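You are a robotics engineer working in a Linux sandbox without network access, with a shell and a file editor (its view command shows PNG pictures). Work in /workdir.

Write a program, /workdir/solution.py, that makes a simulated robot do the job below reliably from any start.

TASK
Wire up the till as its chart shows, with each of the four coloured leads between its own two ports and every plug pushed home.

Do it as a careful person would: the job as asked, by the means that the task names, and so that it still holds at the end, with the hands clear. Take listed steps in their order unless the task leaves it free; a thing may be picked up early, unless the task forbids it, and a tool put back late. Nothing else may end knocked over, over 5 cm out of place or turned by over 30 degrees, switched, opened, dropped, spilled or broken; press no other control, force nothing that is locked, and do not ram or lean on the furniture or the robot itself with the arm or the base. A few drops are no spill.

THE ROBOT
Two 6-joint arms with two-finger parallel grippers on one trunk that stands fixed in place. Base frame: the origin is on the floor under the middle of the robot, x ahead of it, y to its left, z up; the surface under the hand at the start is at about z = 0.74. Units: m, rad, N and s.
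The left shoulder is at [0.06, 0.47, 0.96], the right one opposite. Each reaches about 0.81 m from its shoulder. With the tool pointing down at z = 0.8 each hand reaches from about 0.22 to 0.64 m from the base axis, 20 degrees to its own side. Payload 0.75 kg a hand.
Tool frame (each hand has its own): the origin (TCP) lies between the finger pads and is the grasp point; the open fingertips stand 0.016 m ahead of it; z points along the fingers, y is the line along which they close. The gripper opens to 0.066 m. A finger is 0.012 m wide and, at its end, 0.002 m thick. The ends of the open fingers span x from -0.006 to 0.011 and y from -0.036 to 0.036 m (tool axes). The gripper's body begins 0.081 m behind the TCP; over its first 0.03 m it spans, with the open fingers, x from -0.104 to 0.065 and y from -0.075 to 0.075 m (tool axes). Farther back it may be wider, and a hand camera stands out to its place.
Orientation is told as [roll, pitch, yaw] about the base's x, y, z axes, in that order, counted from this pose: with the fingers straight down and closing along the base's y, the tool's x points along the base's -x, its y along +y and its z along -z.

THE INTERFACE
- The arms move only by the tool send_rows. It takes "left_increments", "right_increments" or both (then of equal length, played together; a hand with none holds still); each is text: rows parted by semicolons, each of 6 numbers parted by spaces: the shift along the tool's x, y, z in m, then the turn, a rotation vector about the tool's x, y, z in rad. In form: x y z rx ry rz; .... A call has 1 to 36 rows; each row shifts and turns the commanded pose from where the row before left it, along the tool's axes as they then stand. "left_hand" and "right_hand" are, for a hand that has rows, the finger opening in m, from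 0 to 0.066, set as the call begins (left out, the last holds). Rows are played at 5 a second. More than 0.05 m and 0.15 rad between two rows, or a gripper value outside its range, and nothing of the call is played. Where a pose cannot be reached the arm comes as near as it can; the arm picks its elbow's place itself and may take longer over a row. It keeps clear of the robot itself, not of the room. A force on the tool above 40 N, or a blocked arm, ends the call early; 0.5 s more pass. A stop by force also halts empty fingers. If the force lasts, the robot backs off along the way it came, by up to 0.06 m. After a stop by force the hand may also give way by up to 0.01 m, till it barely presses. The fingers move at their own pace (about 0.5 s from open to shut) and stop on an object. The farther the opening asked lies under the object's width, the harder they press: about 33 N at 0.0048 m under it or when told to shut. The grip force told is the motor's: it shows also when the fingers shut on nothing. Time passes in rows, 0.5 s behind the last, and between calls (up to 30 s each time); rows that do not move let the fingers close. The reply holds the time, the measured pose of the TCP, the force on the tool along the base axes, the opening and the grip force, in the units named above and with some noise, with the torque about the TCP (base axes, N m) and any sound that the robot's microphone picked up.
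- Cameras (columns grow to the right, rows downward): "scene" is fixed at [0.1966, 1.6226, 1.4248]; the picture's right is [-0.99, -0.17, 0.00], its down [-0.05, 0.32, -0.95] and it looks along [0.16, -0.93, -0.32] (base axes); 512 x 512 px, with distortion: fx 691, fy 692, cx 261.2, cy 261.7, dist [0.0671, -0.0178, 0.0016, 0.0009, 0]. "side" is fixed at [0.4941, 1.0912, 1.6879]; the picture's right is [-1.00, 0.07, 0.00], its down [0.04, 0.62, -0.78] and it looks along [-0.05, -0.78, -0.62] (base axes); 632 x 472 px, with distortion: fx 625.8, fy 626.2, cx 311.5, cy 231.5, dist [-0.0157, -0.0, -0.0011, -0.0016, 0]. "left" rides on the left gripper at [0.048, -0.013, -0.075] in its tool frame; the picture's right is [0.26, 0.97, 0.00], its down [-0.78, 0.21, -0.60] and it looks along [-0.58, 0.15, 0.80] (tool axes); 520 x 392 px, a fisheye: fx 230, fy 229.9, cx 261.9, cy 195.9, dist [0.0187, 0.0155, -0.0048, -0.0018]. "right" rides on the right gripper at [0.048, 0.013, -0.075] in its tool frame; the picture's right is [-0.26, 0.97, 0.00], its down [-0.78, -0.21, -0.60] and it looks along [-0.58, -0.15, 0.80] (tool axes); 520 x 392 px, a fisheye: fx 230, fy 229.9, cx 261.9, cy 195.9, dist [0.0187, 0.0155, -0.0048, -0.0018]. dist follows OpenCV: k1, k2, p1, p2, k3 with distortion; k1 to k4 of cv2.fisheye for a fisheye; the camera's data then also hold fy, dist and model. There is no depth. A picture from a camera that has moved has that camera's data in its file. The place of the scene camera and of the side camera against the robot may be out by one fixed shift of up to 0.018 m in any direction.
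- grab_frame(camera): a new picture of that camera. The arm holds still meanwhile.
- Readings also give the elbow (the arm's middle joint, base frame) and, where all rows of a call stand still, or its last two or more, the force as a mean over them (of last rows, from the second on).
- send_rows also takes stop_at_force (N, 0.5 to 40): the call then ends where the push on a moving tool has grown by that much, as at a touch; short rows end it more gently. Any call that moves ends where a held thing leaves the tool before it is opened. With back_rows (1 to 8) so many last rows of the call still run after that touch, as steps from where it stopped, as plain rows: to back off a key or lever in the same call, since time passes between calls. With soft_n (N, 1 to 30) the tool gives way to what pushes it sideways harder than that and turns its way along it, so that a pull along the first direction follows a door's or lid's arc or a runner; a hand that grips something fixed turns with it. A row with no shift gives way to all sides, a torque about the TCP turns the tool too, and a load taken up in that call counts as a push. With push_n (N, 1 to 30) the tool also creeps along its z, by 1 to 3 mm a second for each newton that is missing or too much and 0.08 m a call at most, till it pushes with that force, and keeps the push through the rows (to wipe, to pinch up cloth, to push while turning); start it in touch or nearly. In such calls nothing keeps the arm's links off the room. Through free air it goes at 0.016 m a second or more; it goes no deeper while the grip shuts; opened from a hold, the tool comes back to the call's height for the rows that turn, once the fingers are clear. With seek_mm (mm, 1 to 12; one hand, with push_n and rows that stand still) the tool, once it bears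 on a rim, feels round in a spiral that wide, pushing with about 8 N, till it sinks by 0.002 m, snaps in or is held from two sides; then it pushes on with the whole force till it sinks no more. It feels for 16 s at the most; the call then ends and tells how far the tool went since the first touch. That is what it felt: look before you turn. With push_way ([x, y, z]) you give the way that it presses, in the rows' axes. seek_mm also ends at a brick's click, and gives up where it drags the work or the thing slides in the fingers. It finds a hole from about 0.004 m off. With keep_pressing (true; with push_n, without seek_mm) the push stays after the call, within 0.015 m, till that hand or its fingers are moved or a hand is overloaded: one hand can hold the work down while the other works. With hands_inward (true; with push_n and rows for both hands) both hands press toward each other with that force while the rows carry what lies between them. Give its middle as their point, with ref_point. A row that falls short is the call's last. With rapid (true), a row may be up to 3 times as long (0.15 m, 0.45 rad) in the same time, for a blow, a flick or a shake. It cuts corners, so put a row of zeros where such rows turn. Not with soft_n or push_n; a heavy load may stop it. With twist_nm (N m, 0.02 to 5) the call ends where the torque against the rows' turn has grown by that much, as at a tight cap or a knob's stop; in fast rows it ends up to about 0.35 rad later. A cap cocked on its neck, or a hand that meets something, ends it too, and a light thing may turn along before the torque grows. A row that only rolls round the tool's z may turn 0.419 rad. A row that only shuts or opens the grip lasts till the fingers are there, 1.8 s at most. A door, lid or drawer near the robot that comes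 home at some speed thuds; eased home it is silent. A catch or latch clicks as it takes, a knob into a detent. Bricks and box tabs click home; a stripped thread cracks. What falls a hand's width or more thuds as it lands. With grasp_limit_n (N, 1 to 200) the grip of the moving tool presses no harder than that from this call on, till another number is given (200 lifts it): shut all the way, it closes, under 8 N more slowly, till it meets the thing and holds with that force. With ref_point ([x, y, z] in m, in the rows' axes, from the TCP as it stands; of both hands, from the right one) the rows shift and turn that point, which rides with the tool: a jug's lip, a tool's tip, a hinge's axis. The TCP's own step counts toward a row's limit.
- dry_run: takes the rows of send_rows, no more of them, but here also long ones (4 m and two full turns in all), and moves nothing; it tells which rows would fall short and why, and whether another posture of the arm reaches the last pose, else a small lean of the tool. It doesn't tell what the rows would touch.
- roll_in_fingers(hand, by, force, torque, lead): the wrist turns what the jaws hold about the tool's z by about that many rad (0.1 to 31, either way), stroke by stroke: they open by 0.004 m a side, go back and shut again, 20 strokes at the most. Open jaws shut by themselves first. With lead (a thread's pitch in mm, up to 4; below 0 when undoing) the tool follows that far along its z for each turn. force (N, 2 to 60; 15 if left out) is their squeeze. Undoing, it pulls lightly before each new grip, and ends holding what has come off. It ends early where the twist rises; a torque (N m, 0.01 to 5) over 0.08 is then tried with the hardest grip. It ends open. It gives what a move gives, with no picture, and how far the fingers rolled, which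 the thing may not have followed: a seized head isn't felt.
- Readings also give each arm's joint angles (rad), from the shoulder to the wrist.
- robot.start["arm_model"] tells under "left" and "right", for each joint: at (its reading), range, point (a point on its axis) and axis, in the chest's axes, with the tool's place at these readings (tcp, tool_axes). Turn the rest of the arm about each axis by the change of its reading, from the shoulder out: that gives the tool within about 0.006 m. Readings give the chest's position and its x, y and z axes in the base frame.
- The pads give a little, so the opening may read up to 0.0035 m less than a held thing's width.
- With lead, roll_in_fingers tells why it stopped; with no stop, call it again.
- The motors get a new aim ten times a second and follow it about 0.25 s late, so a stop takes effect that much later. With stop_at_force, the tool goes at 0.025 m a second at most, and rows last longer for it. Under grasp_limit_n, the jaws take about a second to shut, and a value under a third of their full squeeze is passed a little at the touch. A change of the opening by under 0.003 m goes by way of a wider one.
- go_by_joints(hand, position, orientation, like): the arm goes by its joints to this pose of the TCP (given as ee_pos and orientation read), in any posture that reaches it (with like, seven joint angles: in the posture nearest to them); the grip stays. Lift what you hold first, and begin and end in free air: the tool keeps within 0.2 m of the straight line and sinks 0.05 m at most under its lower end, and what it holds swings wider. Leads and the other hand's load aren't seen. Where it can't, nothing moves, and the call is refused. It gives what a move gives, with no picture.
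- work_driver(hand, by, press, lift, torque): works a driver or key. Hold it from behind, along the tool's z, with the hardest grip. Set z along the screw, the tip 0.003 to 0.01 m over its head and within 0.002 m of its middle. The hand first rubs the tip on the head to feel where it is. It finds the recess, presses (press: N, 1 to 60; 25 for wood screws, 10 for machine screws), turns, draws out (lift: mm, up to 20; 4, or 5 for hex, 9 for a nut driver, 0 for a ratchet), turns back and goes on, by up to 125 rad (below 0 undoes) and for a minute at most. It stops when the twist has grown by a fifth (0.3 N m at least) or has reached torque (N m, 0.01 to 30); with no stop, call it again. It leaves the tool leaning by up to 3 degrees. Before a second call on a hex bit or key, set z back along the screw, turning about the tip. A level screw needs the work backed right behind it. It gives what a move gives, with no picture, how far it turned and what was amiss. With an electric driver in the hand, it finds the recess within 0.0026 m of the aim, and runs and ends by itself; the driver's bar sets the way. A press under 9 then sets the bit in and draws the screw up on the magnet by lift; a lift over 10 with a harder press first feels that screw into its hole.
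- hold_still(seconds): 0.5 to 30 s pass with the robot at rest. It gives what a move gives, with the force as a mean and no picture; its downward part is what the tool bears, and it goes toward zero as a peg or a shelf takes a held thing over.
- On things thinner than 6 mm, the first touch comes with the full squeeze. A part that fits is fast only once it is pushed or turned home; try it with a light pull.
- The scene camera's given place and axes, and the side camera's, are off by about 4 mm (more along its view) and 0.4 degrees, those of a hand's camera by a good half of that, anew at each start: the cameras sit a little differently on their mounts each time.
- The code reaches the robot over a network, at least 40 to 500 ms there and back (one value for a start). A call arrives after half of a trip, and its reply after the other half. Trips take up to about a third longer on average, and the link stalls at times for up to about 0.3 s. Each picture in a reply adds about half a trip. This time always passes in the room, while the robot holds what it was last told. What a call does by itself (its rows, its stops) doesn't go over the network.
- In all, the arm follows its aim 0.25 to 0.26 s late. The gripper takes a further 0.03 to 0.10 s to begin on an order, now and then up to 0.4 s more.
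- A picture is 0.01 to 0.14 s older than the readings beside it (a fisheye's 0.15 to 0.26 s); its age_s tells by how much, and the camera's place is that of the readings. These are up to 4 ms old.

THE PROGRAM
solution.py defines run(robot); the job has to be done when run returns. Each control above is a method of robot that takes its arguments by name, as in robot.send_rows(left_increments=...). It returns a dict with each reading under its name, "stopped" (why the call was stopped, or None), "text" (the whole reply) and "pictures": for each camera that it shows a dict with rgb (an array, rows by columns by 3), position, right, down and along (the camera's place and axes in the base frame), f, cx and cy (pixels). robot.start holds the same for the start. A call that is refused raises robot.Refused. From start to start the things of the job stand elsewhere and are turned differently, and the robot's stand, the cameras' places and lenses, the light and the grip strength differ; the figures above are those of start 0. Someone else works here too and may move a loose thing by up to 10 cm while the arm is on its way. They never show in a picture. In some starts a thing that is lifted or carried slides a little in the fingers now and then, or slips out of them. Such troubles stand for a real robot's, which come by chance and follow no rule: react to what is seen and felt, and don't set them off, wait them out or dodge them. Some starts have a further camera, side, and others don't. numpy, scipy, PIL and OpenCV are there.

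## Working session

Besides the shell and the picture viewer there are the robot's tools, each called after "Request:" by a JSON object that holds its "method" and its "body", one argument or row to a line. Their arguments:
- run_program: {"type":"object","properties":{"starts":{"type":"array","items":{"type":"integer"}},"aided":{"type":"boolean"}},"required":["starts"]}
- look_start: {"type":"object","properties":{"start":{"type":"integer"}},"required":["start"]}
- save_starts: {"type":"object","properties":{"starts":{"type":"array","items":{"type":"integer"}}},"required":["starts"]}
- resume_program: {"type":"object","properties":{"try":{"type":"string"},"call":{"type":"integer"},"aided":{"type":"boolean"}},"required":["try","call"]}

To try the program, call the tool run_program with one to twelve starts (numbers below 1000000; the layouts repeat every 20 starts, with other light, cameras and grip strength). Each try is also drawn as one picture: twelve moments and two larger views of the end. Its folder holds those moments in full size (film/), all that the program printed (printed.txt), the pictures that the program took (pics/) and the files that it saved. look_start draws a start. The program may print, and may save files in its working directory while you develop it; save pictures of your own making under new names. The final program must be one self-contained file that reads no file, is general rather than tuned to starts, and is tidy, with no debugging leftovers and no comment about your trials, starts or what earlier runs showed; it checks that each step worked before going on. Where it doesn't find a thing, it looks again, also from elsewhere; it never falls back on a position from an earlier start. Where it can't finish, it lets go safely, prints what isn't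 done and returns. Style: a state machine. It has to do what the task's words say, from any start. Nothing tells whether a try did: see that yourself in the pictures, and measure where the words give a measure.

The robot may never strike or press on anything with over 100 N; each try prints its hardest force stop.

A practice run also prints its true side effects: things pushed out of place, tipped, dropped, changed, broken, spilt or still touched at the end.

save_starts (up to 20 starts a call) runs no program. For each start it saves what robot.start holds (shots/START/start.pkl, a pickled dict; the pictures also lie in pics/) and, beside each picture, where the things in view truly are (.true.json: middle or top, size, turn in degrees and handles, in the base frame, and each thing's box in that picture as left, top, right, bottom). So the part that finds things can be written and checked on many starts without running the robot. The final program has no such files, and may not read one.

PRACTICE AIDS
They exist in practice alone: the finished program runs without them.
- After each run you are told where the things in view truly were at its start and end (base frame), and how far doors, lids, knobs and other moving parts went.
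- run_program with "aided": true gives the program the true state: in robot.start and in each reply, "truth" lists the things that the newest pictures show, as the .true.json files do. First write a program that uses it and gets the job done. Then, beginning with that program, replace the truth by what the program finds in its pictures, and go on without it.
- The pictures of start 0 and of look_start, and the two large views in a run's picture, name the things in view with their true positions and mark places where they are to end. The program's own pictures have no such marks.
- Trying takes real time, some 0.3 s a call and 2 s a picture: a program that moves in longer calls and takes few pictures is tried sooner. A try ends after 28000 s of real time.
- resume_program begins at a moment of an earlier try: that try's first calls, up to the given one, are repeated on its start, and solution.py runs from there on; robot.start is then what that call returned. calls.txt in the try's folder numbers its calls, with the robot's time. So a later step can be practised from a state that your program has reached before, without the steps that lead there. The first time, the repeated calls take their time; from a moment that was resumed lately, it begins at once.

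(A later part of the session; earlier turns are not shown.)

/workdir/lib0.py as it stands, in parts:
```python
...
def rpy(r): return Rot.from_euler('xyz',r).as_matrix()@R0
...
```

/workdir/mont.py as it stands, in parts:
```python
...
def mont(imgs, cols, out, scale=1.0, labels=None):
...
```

Request:
{"method": "run_program", "body": {
  "starts": [0,1],
  "aided": true
}}

```text
start 0: the program ran to its end; ended at 72 s after 72 calls; force stops 1, the hardest at 40 N; side effects: none; picture: runs/003_start0/film.png
truly, at the start (base frame, m): red lead middle [0.368, 0.33, 0.752]; red plug middle [0.457, 0.392, 0.756], turned -90.0 degrees; red plug middle [0.457, 0.268, 0.756], turned -90.0 degrees; grey lead middle [0.368, 0.15, 0.752]; grey plug middle [0.456, 0.212, 0.756], turned -90.0 degrees; grey plug middle [0.456, 0.088, 0.756], turned -90.0 degrees; blue lead middle [0.358, -0.08, 0.752]; blue plug middle [0.456, 0.03, 0.756], turned -90.0 degrees; blue plug middle [0.456, -0.19, 0.756], turned -90.0 degrees; yellow lead middle [0.358, -0.355, 0.752]; yellow plug middle [0.458, -0.245, 0.756], turned -90.0 degrees; yellow plug middle [0.458, -0.465, 0.756], turned -90.0 degrees; till kit board middle [0.484, -0.035, 0.759], turned -90.0 degrees; receipt printer middle [0.587, 0.19, 0.819], turned -90.0 degrees; till computer middle [0.587, -0.05, 0.798], turned -90.0 degrees; customer display middle [0.587, -0.27, 0.842], turned -90.0 degrees
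truly, at the end (base frame, m): red lead middle [0.368, 0.33, 0.752]; red plug middle [0.457, 0.392, 0.756], turned -90.0 degrees; red plug middle [0.457, 0.268, 0.756], turned -90.0 degrees; grey lead middle [0.367, 0.15, 0.752]; grey plug middle [0.456, 0.212, 0.756], turned -90.0 degrees; grey plug middle [0.456, 0.088, 0.756], turned -90.0 degrees; blue lead middle [0.358, -0.08, 0.752]; blue plug middle [0.456, 0.03, 0.756], turned -90.0 degrees; blue plug middle [0.456, -0.19, 0.756], turned -90.0 degrees; yellow lead middle [0.358, -0.355, 0.752]; yellow plug middle [0.458, -0.245, 0.756], turned -90.0 degrees; yellow plug middle [0.458, -0.465, 0.756], turned -90.0 degrees; till kit board middle [0.485, -0.035, 0.759], turned -90.0 degrees; till computer middle [0.588, -0.05, 0.798], turned -90.0 degrees; receipt printer middle [0.588, 0.19, 0.819], turned -90.0 degrees; customer display middle [0.588, -0.27, 0.842], turned -90.0 degrees
ed in row 5 (right hand): the force on the tool passed its limit at 40 N (the readings are from after the stop); the commanded pose is now the measured one
go right [ 0.492 -0.135  0.79 ] t 38.9 err mm [21.5 23.  -7.7] deg [-3.37  2.16 -8.1 ] F [-31.2, -8.4, 4.6] op 0.0651 None
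go right [ 0.492 -0.135  0.815] t 40.5 err mm [ 20.6  25.1 -26.8] deg [-4.37  2.8  -7.92] F [-18.3, 8.4, -3.7] op 0.0652 None
go right [ 0.472 -0.115  0.8  ] t 42.5 err mm [32.8 23.5 -3.1] deg [-2.2   1.82 -9.02] F [-25.0, -11.9, 1.9] op 0.0646 None
go right [ 0.472 -0.155  0.8  ] t 45.1 err mm [ 42.6   8.7 -11.5] deg [ -2.57   0.62 -11.96] F [5.7, 6.0, -5.0] op 0.0659 None
go right [ 0.442 -0.135  0.8  ] t 47.1 err mm [50.5 14.   6.4] deg [ -1.67  -0.54 -11.4 ] F [-4.6, -5.3, 1.8] op 0.0659 None
go right [ 0.402 -0.05   0.86 ] t 49.1 err mm [69.8 21.6  3.7] deg [ -1.19  -0.7  -11.68] F [-7.0, -11.5, 0.1] op 0.0659 None
go right [ 0.462 -0.05   0.8  ] t 50.9 err mm [52.4 19.8 -0.1] deg [-1.94  0.54 -9.91] F [-17.7, -11.8, 2.9] op 0.0658 None
go right [ 0.492 -0.05   0.79 ] t 52.5 err mm [ 23.5  35.9 -12.6] deg [-3.3   2.8  -6.63] F [-34.7, -12.8, 5.3] op 0.0654 None
go right [ 0.492 -0.05   0.815] t 54.3 err mm [ 22.8  30.  -44.3] deg [-5.46  4.03 -6.6 ] F [-15.2, 15.4, -7.0] op 0.0654 None
go right [ 0.472 -0.03   0.8  ] t 55.5 err mm [39.3 25.1  1.5] deg [-3.15 -1.49  6.24] F [-33.6, -13.4, 3.3] op 0.0651 None
go right [ 0.472 -0.07   0.8  ] t 58.1 err mm [ 34.9  23.9 -25.6] deg [-2.48 -0.28  3.08] F [-16.2, 13.1, -6.2] op 0.0648 None
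go right [ 0.442 -0.05   0.8  ] t 60.1 err mm [76.3 -7.4 11.2] deg [-2.75 -3.88  1.92] F [-9.8, -9.2, 2.9] op 0.0659 None
go right [0.402 0.035 0.86 ] t 62.2 err mm [76.1 -8.7  5.4] deg [-2.63 -4.37  0.9 ] F [-8.0, -14.5, -0.5] op 0.0659 None
go right [0.462 0.035 0.8  ] t 63.7 err mm [57.4 -8.7 23.8] deg [-2.67 -4.15  1.27] F [2.3, 4.7, 0.1] op 0.0659 None
go right [0.492 0.035 0.79 ] t 64.7 err mm [28.4 -6.1 28.3] deg [-2.61  1.74  1.96] F [-0.5, 5.7, 1.4] op 0.0659 None
go right [0.492 0.035 0.815] t 66.3 err mm [27.3 -9.2  2.6] deg [-4.51  2.83  1.84] F [6.5, 16.9, -5.0] op 0.0659 None
go right [0.472 0.055 0.8  ] t 67.5 err mm [ 45.3 -24.   42.4] deg [-3.27 -2.89 18.18] F [-10.4, -11.2, 1.4] op 0.0659 None
go right [0.472 0.015 0.8  ] t 70.1 err mm [29.2 -7.  13. ] deg [-3.83  0.07 18.48] F [-9.8, 10.7, -4.2] op 0.0646 None
go right [0.442 0.035 0.8  ] t 72.1 err mm [ 56.4 -40.4  32.7] deg [-3.57 -2.51 17.09] F [-2.9, -6.0, -1.1] op 0.0659 None

start 1: the program ran to its end; ended at 94 s after 72 calls; force stops 0; side effects: none; picture: runs/003_start1/film.png
truly, at the start (base frame, m): red lead middle [0.318, 0.33, 0.752]; red plug middle [0.407, 0.392, 0.756], turned -90.0 degrees; red plug middle [0.407, 0.268, 0.756], turned -90.0 degrees; grey lead middle [0.318, 0.15, 0.752]; grey plug middle [0.406, 0.212, 0.756], turned -90.0 degrees; grey plug middle [0.406, 0.088, 0.756], turned -90.0 degrees; blue lead middle [0.308, -0.08, 0.752]; blue plug middle [0.406, 0.03, 0.756], turned -90.0 degrees; blue plug middle [0.406, -0.19, 0.756], turned -90.0 degrees; yellow lead middle [0.308, -0.355, 0.752]; yellow plug middle [0.408, -0.245, 0.756], turned -90.0 degrees; yellow plug middle [0.408, -0.465, 0.756], turned -90.0 degrees; receipt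 printer middle [0.537, 0.19, 0.819], turned -90.0 degrees; till kit board middle [0.434, -0.035, 0.759], turned -90.0 degrees; till computer middle [0.537, -0.05, 0.798], turned -90.0 degrees; customer display middle [0.537, -0.27, 0.842], turned -90.0 degrees
truly, at the end (base frame, m): red lead middle [0.318, 0.33, 0.752]; red plug middle [0.407, 0.392, 0.756], turned -90.0 degrees; red plug middle [0.407, 0.268, 0.756], turned -90.0 degrees; grey lead middle [0.318, 0.15, 0.752]; grey plug middle [0.406, 0.212, 0.756], turned -90.0 degrees; grey plug middle [0.406, 0.088, 0.756], turned -90.0 degrees; blue lead middle [0.308, -0.08, 0.752]; blue plug middle [0.406, 0.03, 0.756], turned -90.0 degrees; blue plug middle [0.406, -0.19, 0.756], turned -90.0 degrees; yellow lead middle [0.308, -0.355, 0.752]; yellow plug middle [0.408, -0.245, 0.756], turned -90.0 degrees; yellow plug middle [0.408, -0.465, 0.756], turned -90.0 degrees; till kit board middle [0.434, -0.035, 0.759], turned -90.0 degrees; till computer middle [0.537, -0.05, 0.798], turned -90.0 degrees; receipt printer middle [0.537, 0.19, 0.819], turned -90.0 degrees; customer display middle [0.537, -0.27, 0.842], turned -90.0 degrees
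2 err mm [ 11.   -2.9 -14.3] deg [ 2.85 -0.8   2.31] F [0.1, 0.7, -4.7] op 0.0661 None
go left [0.412 0.155 0.8  ] t 45.5 err mm [11.2 -2.1 -1.2] deg [ 1.55 -1.48  2.19] F [-3.8, 5.0, 2.3] op 0.0661 None
go left [0.442 0.155 0.79 ] t 47.8 err mm [12.2 -1.8  1.6] deg [ 1.32 -1.47  2.41] F [-3.6, 3.5, 3.5] op 0.0661 None
go left [0.442 0.155 0.815] t 50.0 err mm [ 10.2   0.9 -15.6] deg [ 2.75 -0.2   2.55] F [2.9, -3.6, -5.6] op 0.0661 None
go left [0.422 0.175 0.8  ] t 52.6 err mm [ 11.5  -1.6 -13.2] deg [ 2.51 -0.72  2.62] F [4.5, -5.1, -4.8] op 0.0661 None
go left [0.422 0.135 0.8  ] t 55.9 err mm [14.2 -3.  -0.9] deg [ 1.65 -1.27  2.33] F [-4.0, 7.2, 2.5] op 0.0661 None
go left [0.392 0.155 0.8  ] t 58.5 err mm [ 10.2  -1.5 -13.3] deg [ 2.66 -0.9   2.78] F [2.4, -5.8, -4.1] op 0.0661 None
go left [0.352 0.035 0.86 ] t 61.3 err mm [18.  -5.8 -7.4] deg [ 1.64 -1.77  2.38] F [-3.0, 8.6, 0.4] op 0.0661 None
go left [0.412 0.035 0.8  ] t 63.7 err mm [18.  -4.1 -4.2] deg [ 1.65 -1.36  2.66] F [-3.4, 5.1, 2.9] op 0.0661 None
go left [0.442 0.035 0.79 ] t 65.9 err mm [17.2 -1.3 -2.9] deg [ 1.78 -1.3   2.72] F [-4.5, 6.9, 3.4] op 0.0661 None
go left [0.442 0.035 0.815] t 68.0 err mm [ 17.1   2.9 -24.1] deg [ 2.9  -0.5   2.27] F [3.8, -6.1, -4.5] op 0.0661 None
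go left [0.422 0.055 0.8  ] t 70.6 err mm [ 15.6  -0.9 -20.6] deg [ 2.69 -0.72  2.89] F [3.7, -7.1, -5.4] op 0.0661 None
go left [0.422 0.015 0.8  ] t 73.8 err mm [21.1 -1.8 -4.7] deg [ 1.65 -1.64  2.21] F [-6.5, 12.4, 2.9] op 0.0661 None
go left [0.392 0.035 0.8  ] t 76.4 err mm [ 15.5   1.2 -24.8] deg [ 3.1  -0.74  2.63] F [3.7, -8.8, -5.2] op 0.0661 None
go left [ 0.352 -0.05   0.86 ] t 78.9 err mm [ 20.1  -5.4 -11.6] deg [ 1.51 -1.88  2.68] F [-3.8, 12.8, 1.0] op 0.0661 None
go left [ 0.412 -0.05   0.8  ] t 81.3 err mm [18.2  1.3 -8.1] deg [ 1.83 -1.76  2.63] F [-6.4, 12.2, 3.5] op 0.0661 None
go left [ 0.442 -0.05   0.79 ] t 83.5 err mm [20.1  0.8 -6.9] deg [ 1.49 -1.59  2.68] F [-2.9, 6.3, 2.7] op 0.0661 None
go left [ 0.442 -0.05   0.815] t 85.7 err mm [ 19.8   5.6 -33.6] deg [ 3.62 -0.57  2.74] F [7.4, -15.4, -5.8] op 0.0661 None
go left [ 0.422 -0.03   0.8  ] t 88.2 err mm [ 18.7   2.3 -30.4] deg [ 3.31 -0.67  2.35] F [5.6, -10.5, -5.1] op 0.0661 None
go left [ 0.422 -0.07   0.8  ] t 90.6 err mm [23.5 16.8 -6.7] deg [  1.8   -1.38 -14.57] F [-5.9, 14.5, 2.5] op 0.0661 None
go left [ 0.392 -0.05   0.8  ] t 93.1 err mm [ 24.9  28.2 -30.4] deg [  3.37  -0.37 -13.89] F [4.2, -10.7, -4.6] op 0.0661 None
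```

```bash
cd /workdir; cut -c1-260 runs/003_start0/printed.txt | head -22; cut -c1-200 runs/003_start1/printed.txt | head -20; python3 - <<'E'
import pickle
for s in (0,1):
    L=pickle.load(open(f'/workdir/runs/003_start{s}/log.pkl','rb'))
    seen=set()
    for i,(k,kw,rep,cmd) in enumerate(L):
        for l in rep['text'].split('\n'):
            if not l.startswith(('left_','right_','chest','time_s','taken','left joints','right joints')) and l[:30] not in seen:
                seen.add(l[:30]); print(s,i,l[:400])
E
```

```text
go left [0.36 0.45 1.05] t 3.4 err mm [-0.2 -0.9 -1.9] deg [-0.57  0.56 -0.28] F [5.6, -0.7, 3.0] op 0.066 None
go right [ 0.392 -0.405  0.95 ] t 6.5 err mm [-0.1  1.4 -4.1] deg [ 0.57  0.91 -0.13] F [7.0, 2.5, 0.0] op 0.066 None
go right [ 0.402 -0.405  0.86 ] t 8.3 err mm [3.4 2.2 5.6] deg [ 0.79 -0.93 -0.24] F [-0.1, 0.4, 2.3] op 0.066 None
go right [ 0.462 -0.405  0.8  ] t 10.1 err mm [-3.   5.   0.7] deg [0.89 0.1  0.22] F [-5.7, -2.2, 4.1] op 0.066 None
go right [ 0.492 -0.405  0.79 ] t 11.7 err mm [-2.2  4.9  1.6] deg [0.81 0.51 0.32] F [-5.5, -0.3, 4.6] op 0.066 None
go right [ 0.492 -0.405  0.815] t 13.3 err mm [ -1.8   1.5 -11. ] deg [ 0.75  1.47 -0.23] F [6.2, 0.8, -5.6] op 0.066 None
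go right [ 0.472 -0.385  0.8  ] t 15.3 err mm [-1.   1.9  2.1] deg [ 1.06 -0.09 -0.11] F [-4.6, -4.0, 3.2] op 0.066 None
go right [ 0.472 -0.425  0.8  ] t 17.3 err mm [-1.9 17.1 -9.3] deg [ -2.03   0.87 -10.68] F [3.5, 2.4, -6.7] op 0.066 None
go right [ 0.442 -0.405  0.8  ] t 19.3 err mm [ -0.6  18.1 -10.1] deg [ -1.64   1.54 -11.76] F [-1.9, -0.2, -4.0] op 0.066 None
go right [ 0.402 -0.27   0.86 ] t 21.7 err mm [ 30.2  23.1 -11.2] deg [ -2.19   0.3  -11.51] F [-1.4, -2.7, -1.9] op 0.066 None
go right [ 0.462 -0.27   0.8  ] t 23.5 err mm [28.7 12.9 -1.6] deg [ -1.67  -0.26 -11.47] F [-5.7, -3.6, 2.7] op 0.066 None
go right [ 0.492 -0.27   0.79 ] t 25.1 err mm [ 18.7  13.  -10. ] deg [-2.81  1.15 -9.53] F [-21.1, -3.7, 4.3] op 0.0656 None
go right [ 0.492 -0.27   0.815] t 26.7 err mm [ 17.8  12.3 -28.6] deg [ -4.     2.59 -10.  ] F [-8.2, 5.7, -5.6] op 0.0657 None
go right [ 0.472 -0.25   0.8  ] t 28.6 err mm [29.9 11.7 -5.5] deg [ -1.64   0.51 -11.22] F [-12.6, -6.5, 3.8] op 0.0656 None
go right [ 0.472 -0.29   0.8  ] t 31.2 err mm [ 25.3  12.  -14.8] deg [ -2.11   0.56 -11.64] F [6.0, 5.1, -5.7] op 0.0661 None
go right [ 0.442 -0.27   0.8  ] t 33.2 err mm [32.3 15.7 -1.1] deg [ -1.45  -0.44 -11.61] F [-4.7, -5.3, 2.2] op 0.0661 None
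go right [ 0.402 -0.135  0.86 ] t 35.6 err mm [59.7 21.8 -7.3] deg [ -1.51  -0.56 -11.74] F [-5.0, -8.1, 0.7] op 0.0661 None
go right [ 0.462 -0.135  0.8  ] t 37.3 err mm [48.7 10.4 -7.1] deg [ -2.19   0.3  -11.51] F [5.4, 6.2, -2.8] op 0.0661 stopped in row 5 (right hand): the force on the tool passed its limit at 40 N (the readings are from after the stop); the commanded pose is n
go right [ 0.492 -0.135  0.79 ] t 38.9 err mm [21.5 23.  -7.7] deg [-3.37  2.16 -8.1 ] F [-31.2, -8.4, 4.6] op 0.0651 None
go right [ 0.492 -0.135  0.815] t 40.5 err mm [ 20.6  25.1 -26.8] deg [-4.37  2.8  -7.92] F [-18.3, 8.4, -3.7] op 0.0652 None
go right [ 0.472 -0.115  0.8  ] t 42.5 err mm [32.8 23.5 -3.1] deg [-2.2   1.82 -9.02] F [-25.0, -11.9, 1.9] op 0.0646 None
go right [ 0.472 -0.155  0.8  ] t 45.1 err mm [ 42.6   8.7 -11.5] deg [ -2.57   0.62 -11.96] F [5.7, 6.0, -5.0] op 0.0659 None
go right [ 0.36 -0.45  1.05] t 3.3 err mm [-0.7  0.3 -5.2] deg [0.52 0.79 0.07] F [5.2, 0.8, 2.0] op 0.0661 None
go left [0.342 0.34  0.95 ] t 5.8 err mm [ 0.4 -3.  -2.2] deg [-0.14  0.91  0.19] F [4.1, -3.6, -0.3] op 0.0661 None
go left [0.352 0.34  0.86 ] t 7.8 err mm [ 1.7 -4.1  8.4] deg [-0.88 -0.82  0.17] F [-0.2, -0.6, 3.5] op 0.0661 None
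go left [0.412 0.34  0.8  ] t 10.2 err mm [ 0.6 -2.3  3.4] deg [-0.65 -0.3   0.05] F [-4.8, 1.1, 3.4] op 0.0661 None
go left [0.442 0.34  0.79 ] t 12.5 err mm [-0.4 -3.   3.2] deg [-0.9   0.22  0.06] F [-3.6, 2.2, 3.5] op 0.0661 None
go left [0.442 0.34  0.815] t 14.8 err mm [-0.2 -2.4 -6. ] deg [-0.36  1.3   0.31] F [5.0, -2.3, -5.0] op 0.0661 None
go left [0.422 0.36  0.8  ] t 17.0 err mm [ 2.2 -6.4 -4.3] deg [ 1.47 -0.33  2.55] F [3.7, -2.5, -6.4] op 0.0661 None
go left [0.422 0.32  0.8  ] t 20.1 err mm [ 4.4 -3.3  4.6] deg [ 1.06 -1.12  2.72] F [-3.8, 4.6, 2.2] op 0.0661 None
go left [0.392 0.34  0.8  ] t 22.7 err mm [ 2.6 -6.2 -2.4] deg [ 1.54 -0.78  2.62] F [3.6, -3.6, -6.3] op 0.0661 None
go left [0.352 0.225 0.86 ] t 25.5 err mm [ 6.5 -4.2 -7.3] deg [ 2.53 -0.79  2.48] F [0.4, 0.1, -4.5] op 0.0661 None
go left [0.412 0.225 0.8  ] t 27.9 err mm [ 7.1 -0.9  4.5] deg [ 1.64 -1.59  2.49] F [-4.6, 3.6, 3.0] op 0.0661 None
go left [0.442 0.225 0.79 ] t 30.0 err mm [ 8.1 -2.1  3.7] deg [ 1.07 -1.08  2.17] F [-3.0, 3.5, 3.4] op 0.0661 None
go left [0.442 0.225 0.815] t 32.2 err mm [ 8.8 -0.8 -9.2] deg [ 1.95 -0.35  2.35] F [5.7, -4.4, -4.9] op 0.0661 None
go left [0.422 0.245 0.8  ] t 34.8 err mm [ 7.2 -2.7 -6.9] deg [ 2.   -0.6   2.34] F [4.2, -4.4, -5.5] op 0.0661 None
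go left [0.422 0.205 0.8  ] t 38.0 err mm [11.9 -2.4  1.7] deg [ 1.28 -1.35  2.43] F [-2.6, 6.1, 2.5] op 0.0661 None
go left [0.392 0.225 0.8  ] t 40.6 err mm [ 8.2 -3.4 -8. ] deg [ 2.36 -0.67  2.4 ] F [3.6, -5.3, -4.3] op 0.0661 None
go left [0.352 0.155 0.86 ] t 43.2 err mm [ 11.   -2.9 -14.3] deg [ 2.85 -0.8   2.31] F [0.1, 0.7, -4.7] op 0.0661 None
go left [0.412 0.155 0.8  ] t 45.5 err mm [11.2 -2.1 -1.2] deg [ 1.55 -1.48  2.19] F [-3.8, 5.0, 2.3] op 0.0661 None
go left [0.442 0.155 0.79 ] t 47.8 err mm [12.2 -1.8  1.6] deg [ 1.32 -1.47  2.41] F [-3.6, 3.5, 3.5] op 0.0661 None
go left [0.442 0.155 0.815] t 50.0 err mm [ 10.2   0.9 -15.6] deg [ 2.75 -0.2   2.55] F [2.9, -3.6, -5.6] op 0.0661 None
0 12 right hand out of reach, approached as far as the arm can: row 6 (row 6: joint 4, 6 at its end (1 is at the shoulder); short by 0.007 m and 0.105 rad)
0 32 stops so far: 1, the hardest at 40 N
0 32 stopped in row 5 (right hand): the force on the tool passed its limit at 40 N (the readings are from after the stop); the commanded pose is now the measured one
1 10 left hand out of reach, approached as far as the arm can: row 4 (row 4: joint 4, 6 at its end (1 is at the shoulder); short by 0.005 m and 0.052 rad)
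```

```bash
cd /workdir; cat > kin.py <<'E'
import numpy as np
from scipy.spatial.transform import Rotation as Rot
import cv2
J6=[0,1,3,4,5,6]
def rv(v): return cv2.Rodrigues(np.asarray(v,float))[0]
def lg(R): return Rot.from_matrix(R).as_rotvec()
class Kin:
    def __init__(s,start,h):
        m=start['arm_model'][h]; c=np.array(start['chest position']); A=np.array(start['chest axes']).T
        s.q0=np.array(m['at'])[J6]; s.rng=np.array(m['range'])[J6]
        s.pt=np.array(m['point'])[J6]@A.T+c; s.ax=np.array(m['axis'])[J6]@A.T; s.ax/=np.linalg.norm(s.ax,axis=1)[:,None]
        s.p=A@np.array(m['tcp'])+c; U,_,V=np.linalg.svd(A@np.array(m['tool_axes']).T); s.R=U@V
    def fk(s,q,full=False):
        R=np.eye(3);t=np.zeros(3);P=[];A=[]
        for i in range(6):
            P.append(R@s.pt[i]+t);A.append(R@s.ax[i])
            Q=rv(s.ax[i]*(q[i]-s.q0[i])); t=t+R@(s.pt[i]-Q@s.pt[i]); R=R@Q
        p=R@s.p+t;P=np.array(P);A=np.array(A)
        J=np.vstack([np.cross(A,p-P).T,A.T])
        return (p,R@s.R,J,P) if full else (p,R@s.R,J)
    def ik(s,p,R,q):
        q=np.array(q,float)
        for it in range(60):
            a,B,J=s.fk(q); e=np.r_[p-a,lg(R@B.T)]
            if np.abs(e).max()<1e-6: break
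            d=np.linalg.solve(J.T@J+1e-7*np.eye(6),J.T@e); q+=d*min(1,0.3/np.abs(d).max())
        return q
E
python3 - <<'E'
import pickle,numpy as np
from kin import *; from lib0 import *
np.set_printoptions(precision=3,suppress=True,linewidth=200)
st=pickle.load(open('shots/1/start.pkl','rb')); L=pickle.load(open('runs/003_start1/log.pkl','rb'))
K=Kin(st,'left')
for k,kw,rep,cmd in L[1:20]:
    if k!='go':continue
    q=np.array(rep['left_joint angles'])[J6]; p,R,J=K.fk(q)
    qc=K.ik(*cmd['left'],q)
    print(q,'fk err',((p-rep['left_ee_pos'])*1000).round(1),(lg(R@rpy(rep['left_orientation']).T)*1000).round(0),'q-qc',((q-qc)*1000).round(0))
q=np.array(L[3][2]['left_joint angles'])[J6]
print('wrist pitch (deg) / forearm roll; rows y, columns theta')
for x,z in[(0.34,0.756),(0.41,0.783),(0.44,0.756),(0.51,0.783)]:
    print('x',x,z)
    for y in[0.55,0.49,0.44,0.39,0.3,0.2,0.1,0,-0.1]:
        o=[]
        for th in[0,10,20,30,40,50]:
            R=rpy([0,-np.radians(th),0]); p=np.array([x,y,z]); w=p-R[:,2]*0.2
            qq=K.ik(p,R,[np.arctan2(0.47-w[1],w[0]-0.06),0.2,2.3,0.01,0.3,np.arctan2(0.47-w[1],w[0]-0.06)]); _,R_,_,P=K.fk(qq,True)
            f=P[4]-P[3];f/=np.linalg.norm(f)
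            o.append('%4.0f(el%3.0f fp%3.0f)'%(np.degrees(np.arccos(f@R[:,2])),np.degrees(qq[2]),np.degrees(np.arccos(-f[2]))))
        print('%5.2f'%y,' '.join(o))
E
```

```text
[ 0.663 -0.34   2.433 -0.604  0.649  1.08 ] fk err [-0.3 -0.2 -0.1] [-1. -0. -1.] q-qc [  3.  15. -10.  20.   3.  -8.]
[ 0.641 -0.091  2.553 -1.182  0.375  1.707] fk err [-0.2 -0.3  0.6] [-2. -0. -3.] q-qc [  9. -26.  -9.  39.   6. -31.]
[ 0.504  0.264  2.41  -1.878  0.288  2.318] fk err [-0.3 -0.1 -0.2] [ 1.  1. -1.] q-qc [  3. -10.  -0.   4.  -6.   1.]
[ 0.485  0.368  2.372 -2.274  0.407  2.7  ] fk err [-0.2  0.4  0.5] [ 0. -1.  1.] q-qc [  2. -14.   1.   7. -15.   2.]
[ 0.511  0.339  2.409 -2.307  0.501  2.747] fk err [-0.3  0.2  0.1] [0. 0. 0.] q-qc [  3.  15. -13.  19. -19.  -6.]
[ 0.328  0.312  2.489 -3.047  0.389  3.054] fk err [-0.5  0.4 -0.1] [0. 1. 1.] q-qc [  61.   22.  -14.  241.    2. -161.]
[ 0.712  0.405  2.234 -1.429  0.675  2.358] fk err [-0.3  0.7 -0.3] [0. 0. 1.] q-qc [ 20.  15. -39.  69.  58. -27.]
[ 0.621  0.298  2.482 -2.014  0.485  2.588] fk err [-0.3  0.6  0.1] [ 1. -0.  1.] q-qc [ 52.  32. -34. 157.  52. -84.]
[ 0.962  0.213  2.213 -1.016  0.648  1.806] fk err [-0.1  0.4 -0.2] [ 1.  0. -1.] q-qc [ 18.  64. -53.  -9.  67.  36.]
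[ 0.815  0.422  2.101 -1.236  0.515  1.93 ] fk err [0.4 0.1 0.2] [-1.  0. -1.] q-qc [ 14.  16. -39.  31.  69.  -7.]Traceback (most recent call last):
  File "<stdin>", line 11, in <module>
KeyError: 'left_joint angles'
```

```bash
cd /workdir; python3 - <<'E'
import pickle,numpy as np
from kin import *; from lib0 import *
st=pickle.load(open('shots/1/start.pkl','rb'))
K=Kin(st,'left')
print('wrist pitch (deg), elbow, forearm angle from vertical; rows y, columns theta 0,10,20,30,40,50')
for x,z in[(0.34,0.756),(0.41,0.783),(0.44,0.756),(0.51,0.783)]:
    print('x',x,z)
    for y in[0.55,0.47,0.39,0.3,0.2,0.1,0,-0.1]:
        o=[]
        for th in[0,10,20,30,40,50]:
            R=rpy([0,-np.radians(th),0]); p=np.array([x,y,z]); w=p-R[:,2]*0.2
            qq=K.ik(p,R,[np.arctan2(0.47-w[1],w[0]-0.06),0.2,2.3,0.01,0.3,np.arctan2(0.47-w[1],w[0]-0.06)]); _,R_,_,P=K.fk(qq,True)
            f=P[4]-P[3];f/=np.linalg.norm(f)
            o.append('%3.0f(e%3.0f f%3.0f)'%(np.degrees(np.arccos(f@R[:,2])),np.degrees(qq[2]),np.degrees(np.arctan2(np.hypot(*f[:2])*np.sign(f[0]),-f[2]))))
        print('%5.2f'%y,' '.join(o))
E
```

```text
wrist pitch (deg), elbow, forearm angle from vertical; rows y, columns theta 0,10,20,30,40,50
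x 0.34 0.756
 0.55  27(e134 f 27)  13(e141 f 22)   7(e147 f 16)  22(e153 f  9)  41(e157 f -1)  61(e159 f-13)
 0.47  26(e136 f 26)  11(e143 f 21)   5(e150 f 15)  24(e156 f  6)  45(e161 f -5)  69(e163 f-19)
 0.39  27(e134 f 27)  13(e141 f 22)   7(e147 f 16)  22(e153 f  9)  41(e157 f -1)  61(e159 f-13)
 0.30  31(e126 f 31)  20(e132 f 27)  14(e138 f 22)  21(e143 f 16)  35(e146 f  9)  50(e148 f  1)
 0.20  39(e111 f 39)  29(e117 f 35)  24(e122 f 31)  26(e126 f 26)  34(e129 f 21)  45(e130 f 15)
 0.10  49(e 91 f 49)  41(e 97 f 46)  36(e102 f 42)  35(e105 f 38)  39(e108 f 34)  47(e109 f 30)
 0.00  64(e 62 f 64)  56(e 69 f 60)  50(e 74 f 56)  48(e 78 f 52)  49(e 81 f 49)  54(e 82 f 45)
-0.10  98(e -6 f 98)  94(e -6 f 98)  75(e 25 f 81)  71(e 29 f 78)  67(e 36 f 73)  67(e 38 f 69)
x 0.41 0.783
 0.55  39(e118 f 39)  26(e126 f 35)  12(e133 f 30)  10(e140 f 24)  26(e145 f 16)  44(e149 f  7)
 0.47  38(e120 f 38)  24(e128 f 34)   9(e136 f 29)   8(e142 f 22)  26(e148 f 14)  46(e152 f  4)
 0.39  39(e118 f 39)  26(e126 f 35)  12(e133 f 30)  10(e140 f 24)  26(e145 f 16)  44(e149 f  7)
 0.30  43(e111 f 43)  30(e119 f 39)  19(e125 f 34)  17(e131 f 28)  26(e136 f 22)  40(e139 f 14)
 0.20  49(e 97 f 49)  38(e105 f 45)  29(e111 f 41)  26(e116 f 36)  30(e121 f 31)  39(e123 f 25)
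 0.10  60(e 77 f 60)  49(e 84 f 55)  41(e 91 f 51)  37(e 96 f 46)  38(e100 f 42)  43(e103 f 37)
 0.00  78(e 40 f 78)  66(e 53 f 71)  57(e 62 f 66)  51(e 68 f 61)  49(e 73 f 56)  51(e 76 f 52)
-0.10 101(e -6 f101)  95(e -6 f100)  90(e -6 f100)  84(e -1 f 96)  78(e  4 f 91)  71(e 16 f 83)
x 0.44 0.756
 0.55  39(e111 f 39)  24(e120 f 34)  10(e127 f 28)  11(e133 f 22)  27(e139 f 14)  44(e142 f  6)
 0.47  38(e114 f 38)  23(e122 f 33)   7(e129 f 27)  10(e136 f 20)  28(e141 f 12)  46(e145 f  4)
 0.39  39(e111 f 39)  24(e120 f 34)  10(e127 f 28)  11(e133 f 22)  27(e138 f 14)  44(e142 f  6)
 0.30  42(e104 f 42)  29(e112 f 38)  18(e119 f 33)  15(e125 f 27)  26(e130 f 20)  40(e133 f 13)
 0.20  49(e 91 f 49)  37(e 98 f 45)  28(e105 f 40)  24(e111 f 35)  28(e115 f 29)  38(e118 f 24)
 0.10  60(e 69 f 60)  49(e 78 f 56)  40(e 85 f 51)  35(e 91 f 46)  35(e 95 f 41)  41(e 98 f 36)
 0.00  86(e 19 f 86)  68(e 42 f 74)  57(e 54 f 67)  50(e 62 f 61)  47(e 67 f 56)  49(e 70 f 52)
-0.10  98(e -6 f 98)  93(e -6 f 98)  87(e -6 f 97)  81(e -2 f 94)  74(e  4 f 89)  69(e 12 f 83)
x 0.51 0.783
 0.55  51(e 93 f 51)  37(e103 f 46)  22(e111 f 41)   8(e118 f 35)  14(e125 f 28)  30(e129 f 21)
 0.47  50(e 95 f 50)  35(e105 f 45)  20(e113 f 40)   4(e121 f 34)  13(e127 f 27)  30(e132 f 20)
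 0.39  51(e 93 f 51)  37(e103 f 46)  22(e111 f 41)   9(e118 f 35)  14(e125 f 28)  30(e129 f 21)
 0.30  55(e 86 f 55)  41(e 95 f 50)  27(e104 f 45)  17(e111 f 39)  18(e117 f 32)  30(e122 f 26)
 0.20  62(e 71 f 62)  49(e 81 f 57)  36(e 90 f 51)  27(e 97 f 46)  25(e103 f 40)  32(e107 f 34)
 0.10  76(e 43 f 76)  61(e 58 f 69)  49(e 68 f 62)  40(e 77 f 56)  36(e 83 f 51)  38(e 87 f 46)
 0.00 101(e -6 f101)  94(e -6 f100)  78(e 13 f 90)  59(e 40 f 75)  51(e 51 f 68)  48(e 57 f 62)
-0.10 100(e -6 f100)  94(e -6 f100)  88(e -6 f 99)  82(e -4 f 97)  74(e  1 f 93)  67(e  9 f 87)
```

```bash
cd /workdir; cat > cam0.py <<'E'
import numpy as np, cv2
from kin import rv,lg
class Cam:
    def __init__(s,p):
        s.rgb=p['rgb']; s.p=np.array(p['position'],float); U,_,V=np.linalg.svd(np.array([p['right'],p['down'],p['along']]).T); s.R=U@V
        s.f=np.array([p['f'],p.get('fy',p['f'])]); s.c=np.array([p['cx'],p['cy']]); s.k=np.array(p['dist']); s.fish=p.get('model')=='fisheye'
        s.g=cv2.cvtColor(s.rgb,cv2.COLOR_RGB2GRAY).astype(np.float32)
    def px(s,X):
        if s.fish:
            r=np.hypot(X[...,0],X[...,1])+1e-12; t=np.arctan2(r,X[...,2]); t2=t*t; k=s.k
            d=t*(1+t2*(k[0]+t2*(k[1]+t2*(k[2]+t2*k[3]))))/r
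            return X[...,:2]*d[...,None]*s.f+s.c
        x=X[...,0]/X[...,2];y=X[...,1]/X[...,2];r2=x*x+y*y;k=s.k;a=1+r2*(k[0]+r2*(k[1]+r2*k[4]))
        return np.stack([x*a+2*k[2]*x*y+k[3]*(r2+2*x*x),y*a+k[2]*(r2+2*y*y)+2*k[3]*x*y],-1)*s.f+s.c
    def proj(s,W,p=None,R=None):
        return s.px((np.asarray(W,float)-(s.p if p is None else p))@(s.R if R is None else R))
    def ray(s,uv):
        m=(np.asarray(uv,float)-s.c)/s.f; d=np.hypot(m[...,0],m[...,1])+1e-12; t=d.copy();k=s.k
        for _ in range(8): t2=t*t; t=d/(1+t2*(k[0]+t2*(k[1]+t2*(k[2]+t2*k[3]))))
        return np.concatenate([m/d[...,None]*np.sin(t)[...,None],np.cos(t)[...,None]],-1)
    def warp(s,W,img=None,p=None,R=None,interp=cv2.INTER_CUBIC):
        uv=s.proj(W,p,R).astype(np.float32); return cv2.remap(s.rgb if img is None else img,uv[...,0],uv[...,1],interp)
def face_grid(fx,y0,y1,z0,z1,res):
    Y,Z=np.meshgrid(np.arange(y0,y1,-res),np.arange(z0,z1,-res)); return np.stack([np.full_like(Y,fx),Y,Z],-1)
E
python3 - <<'E'
import pickle,numpy as np
from cam0 import *; from mont import *
ims=[];lab=[]
for s,h in((1,'left'),(0,'right')):
    L=pickle.load(open(f'runs/003_start{s}/log.pkl','rb'))
    P=[(i,kw,rep) for i,(k,kw,rep,cmd) in enumerate(L) if k=='pic']
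    for n,(i,kw,rep) in enumerate(P):
        if n%7 not in (1,6) or (s==0 and n>20): continue
        y,fx,by=kw['tag']; c=Cam(rep['pictures'][h])
        ims.append(c.warp(face_grid(fx,by+y+0.08,by+y-0.08,0.87,0.73,0.0005))[...,::-1]); lab.append(f'{s}:{n}')
mont(ims,6,'v/a.png',1,lab)
E
```

```text
(no output)
```

View /workdir/v/a.png

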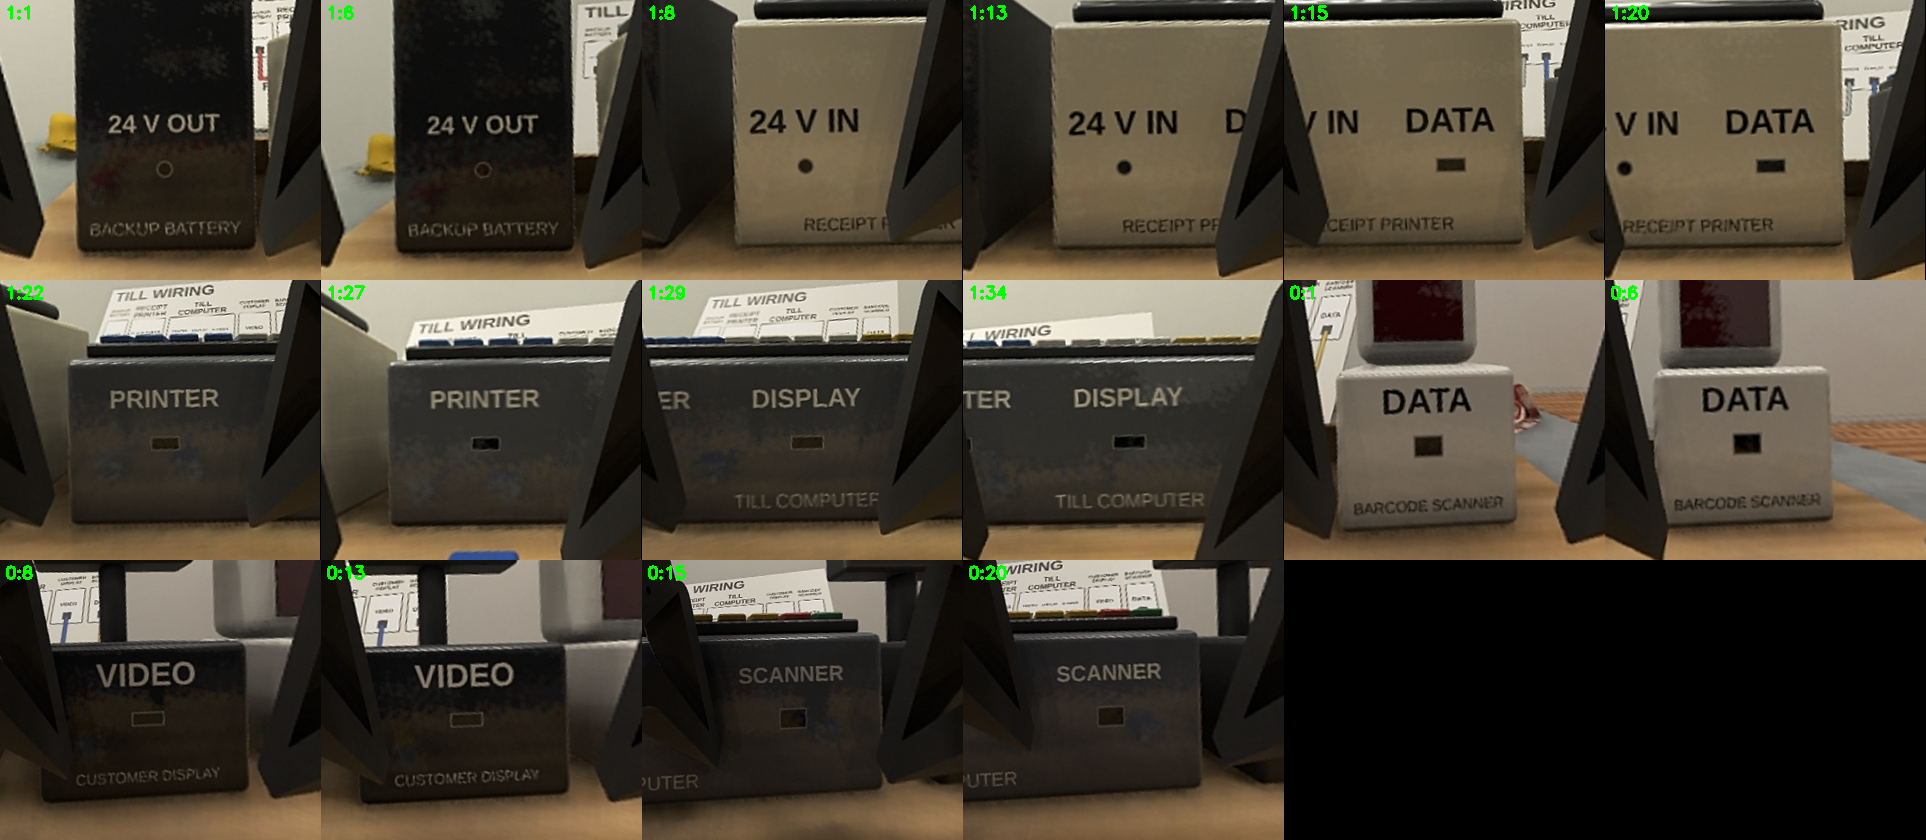

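```bash
cd /workdir; cat > font0.py <<'E'
import numpy as np, cv2
from functools import lru_cache
from cam0 import *
def arc(x,y,a,b,t0,t1):
    t=np.radians(np.linspace(t0,t1,13)); return [(x+a*np.cos(u),y+b*np.sin(u)) for u in t]
# centre lines, capitals 100 high: (advance bold, advance thin, strokes)
STEM=[(20,-9),(20,109)]
GLYPHS={
 ' ':(40.4,40.4,[]),
 'A':(105,97,[[(11,-9),(52.5,102),(94,-9)],[(27,33),(78,33)]]),
 'B':(105,97,[STEM,[(20,92)]+arc(63,72,21,20,90,-90)+[(20,52)],arc(64,30,24,22,90,-90)+[(20,8)]]),
 'C':(105,105,[arc(56,50,39.5,43,35,325)]),
 'D':(105,105,[STEM,[(20,92)]+arc(48,50,40.5,42,90,-90)+[(20,8)]]),
 'E':(97,97,[STEM,[(20,92),(88,92)],[(20,51),(84,51)],[(20,8),(91,8)]]),
 'I':(40.4,40.4,[STEM]),
 'K':(105,97,[STEM,[(24,40),(92,107)],[(46,58),(97,-7)]]),
 'L':(88.8,80.8,[STEM,[(20,8),(84,8)]]),
 'M':(121,121,[[(19,-9),(19,109)],[(21,109),(60.5,0),(100,109)],[(102,-9),(102,109)]]),
 'N':(105,105,[[(19,-9),(19,109)],[(17,108),(88,-8)],[(86,-9),(86,109)]]),
 'O':(113,113,[arc(56.5,50,40,43,0,180)+arc(56.5,50,40,43,180,360)]),
 'P':(97,97,[STEM,[(20,92)]+arc(56,67.5,25.5,24.5,90,-90)+[(20,43)]]),
 'R':(105,105,[STEM,[(20,92)]+arc(60,69,25,23,90,-90)+[(20,46)],[(63,46),(95,-9)]]),
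 'S':(97,97,[arc(48,72,29,21,15,250)+arc(47.5,29,33,22,70,-170)]),
 'T':(88.8,88.8,[[(2,92),(87,92)],[(44.4,92),(44.4,-9)]]),
 'U':(105,105,[[(19,109)]+arc(52,38,33,31,180,360)+[(85,109)]]),
 'V':(97,97,[[(8.5,109),(48.5,-2),(88.5,109)]]),
 'Y':(97,97,[[(8,109),(48.5,45),(89,109)],[(48.5,47),(48.5,-9)]]),
 '2':(80.8,80.8,[arc(40,71,24,22,170,-35)+[(20,22),(13,8)],[(5,8),(75,8)]]),
 '4':(80.8,80.8,[[(57,-9),(57,109)],[(57,102),(9,31)],[(2,28),(80,28)]]),
}
KERN={'AT':-10.8,'TA':-10.8,'AY':-13.3}
RES=0.0004
def layout(text,bold):
    x=0;out=[]
    for i,ch in enumerate(text):
        adv=GLYPHS[ch][0 if bold else 1]; out.append((ch,x,adv)); x+=adv+KERN.get(text[i:i+2],0)
    return out,x
@lru_cache(None)
def render(text,height,bold,margin=0.003,blur=0.0004,res=RES):
    lay,w=layout(text,bold); k=height/100; ss=8
    W=int(round((w*k+2*margin)/res));H=int(round((height+2*margin)/res))
    im=np.zeros((H*ss,W*ss),np.uint8); s=k/res*ss
    for ch,x,adv in lay:
        for st in GLYPHS[ch][2]:
            P=np.array(st,float); P[:,0]=P[:,0]*adv/GLYPHS[ch][0]+x-w/2
            if not bold: P[:,1]=50+(P[:,1]-50)*1.05
            for a,b in zip(P[:-1],P[1:]):
                d=(b-a)/(np.linalg.norm(b-a)+1e-9); n=np.array([-d[1],d[0]])*((10.3,8.2) if bold else (6.8,5.6)); e=d*0.8
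                Q=np.array([a+n-e,b+n+e,b-n+e,a-n-e]); Q=np.c_[Q[:,0]*s+W*ss/2-.5,(50-Q[:,1])*s+H*ss/2-.5]
                cv2.fillConvexPoly(im,np.round(Q*16).astype(np.int32),255,cv2.LINE_8,4)
    v=np.abs(np.arange(H*ss)-(H*ss-1)/2)>50.5*s; im[v]=0
    im=cv2.resize(im.astype(np.float32)/255,(W,H),interpolation=cv2.INTER_AREA)
    return cv2.GaussianBlur(im,(0,0),blur/res) if blur else im
E
python3 - <<'E'
from font0 import *; from mont import *
ims=[]
for t,h,b in[('24 V OUT',.0085,1),('24 V IN',.0105,1),('DATA',.0115,1),('PRINTER',.0085,1),('DISPLAY',.0085,1),('SCANNER',.0078,1),('VIDEO',.011,1),('BACKUP BATTERY',.0058,0),('TILL COMPUTER',.0063,0)]:
    im=render(t,h,b,0.003,0.0001,0.00015); print(t,layout(t,b)[1]*h/100); ims.append(cv2.cvtColor((im*255).astype(np.uint8),8))
mont(ims,3,'v/a.png')
E
```

```text
24 V OUT 0.054927000000000004
24 V IN 0.050904
DATA 0.043953
PRINTER 0.054247000000000004
DISPLAY 0.052436500000000004
SCANNER 0.056082
VIDEO 0.04976399999999999
BACKUP BATTERY 0.07529559999999998
TILL COMPUTER 0.073269
```

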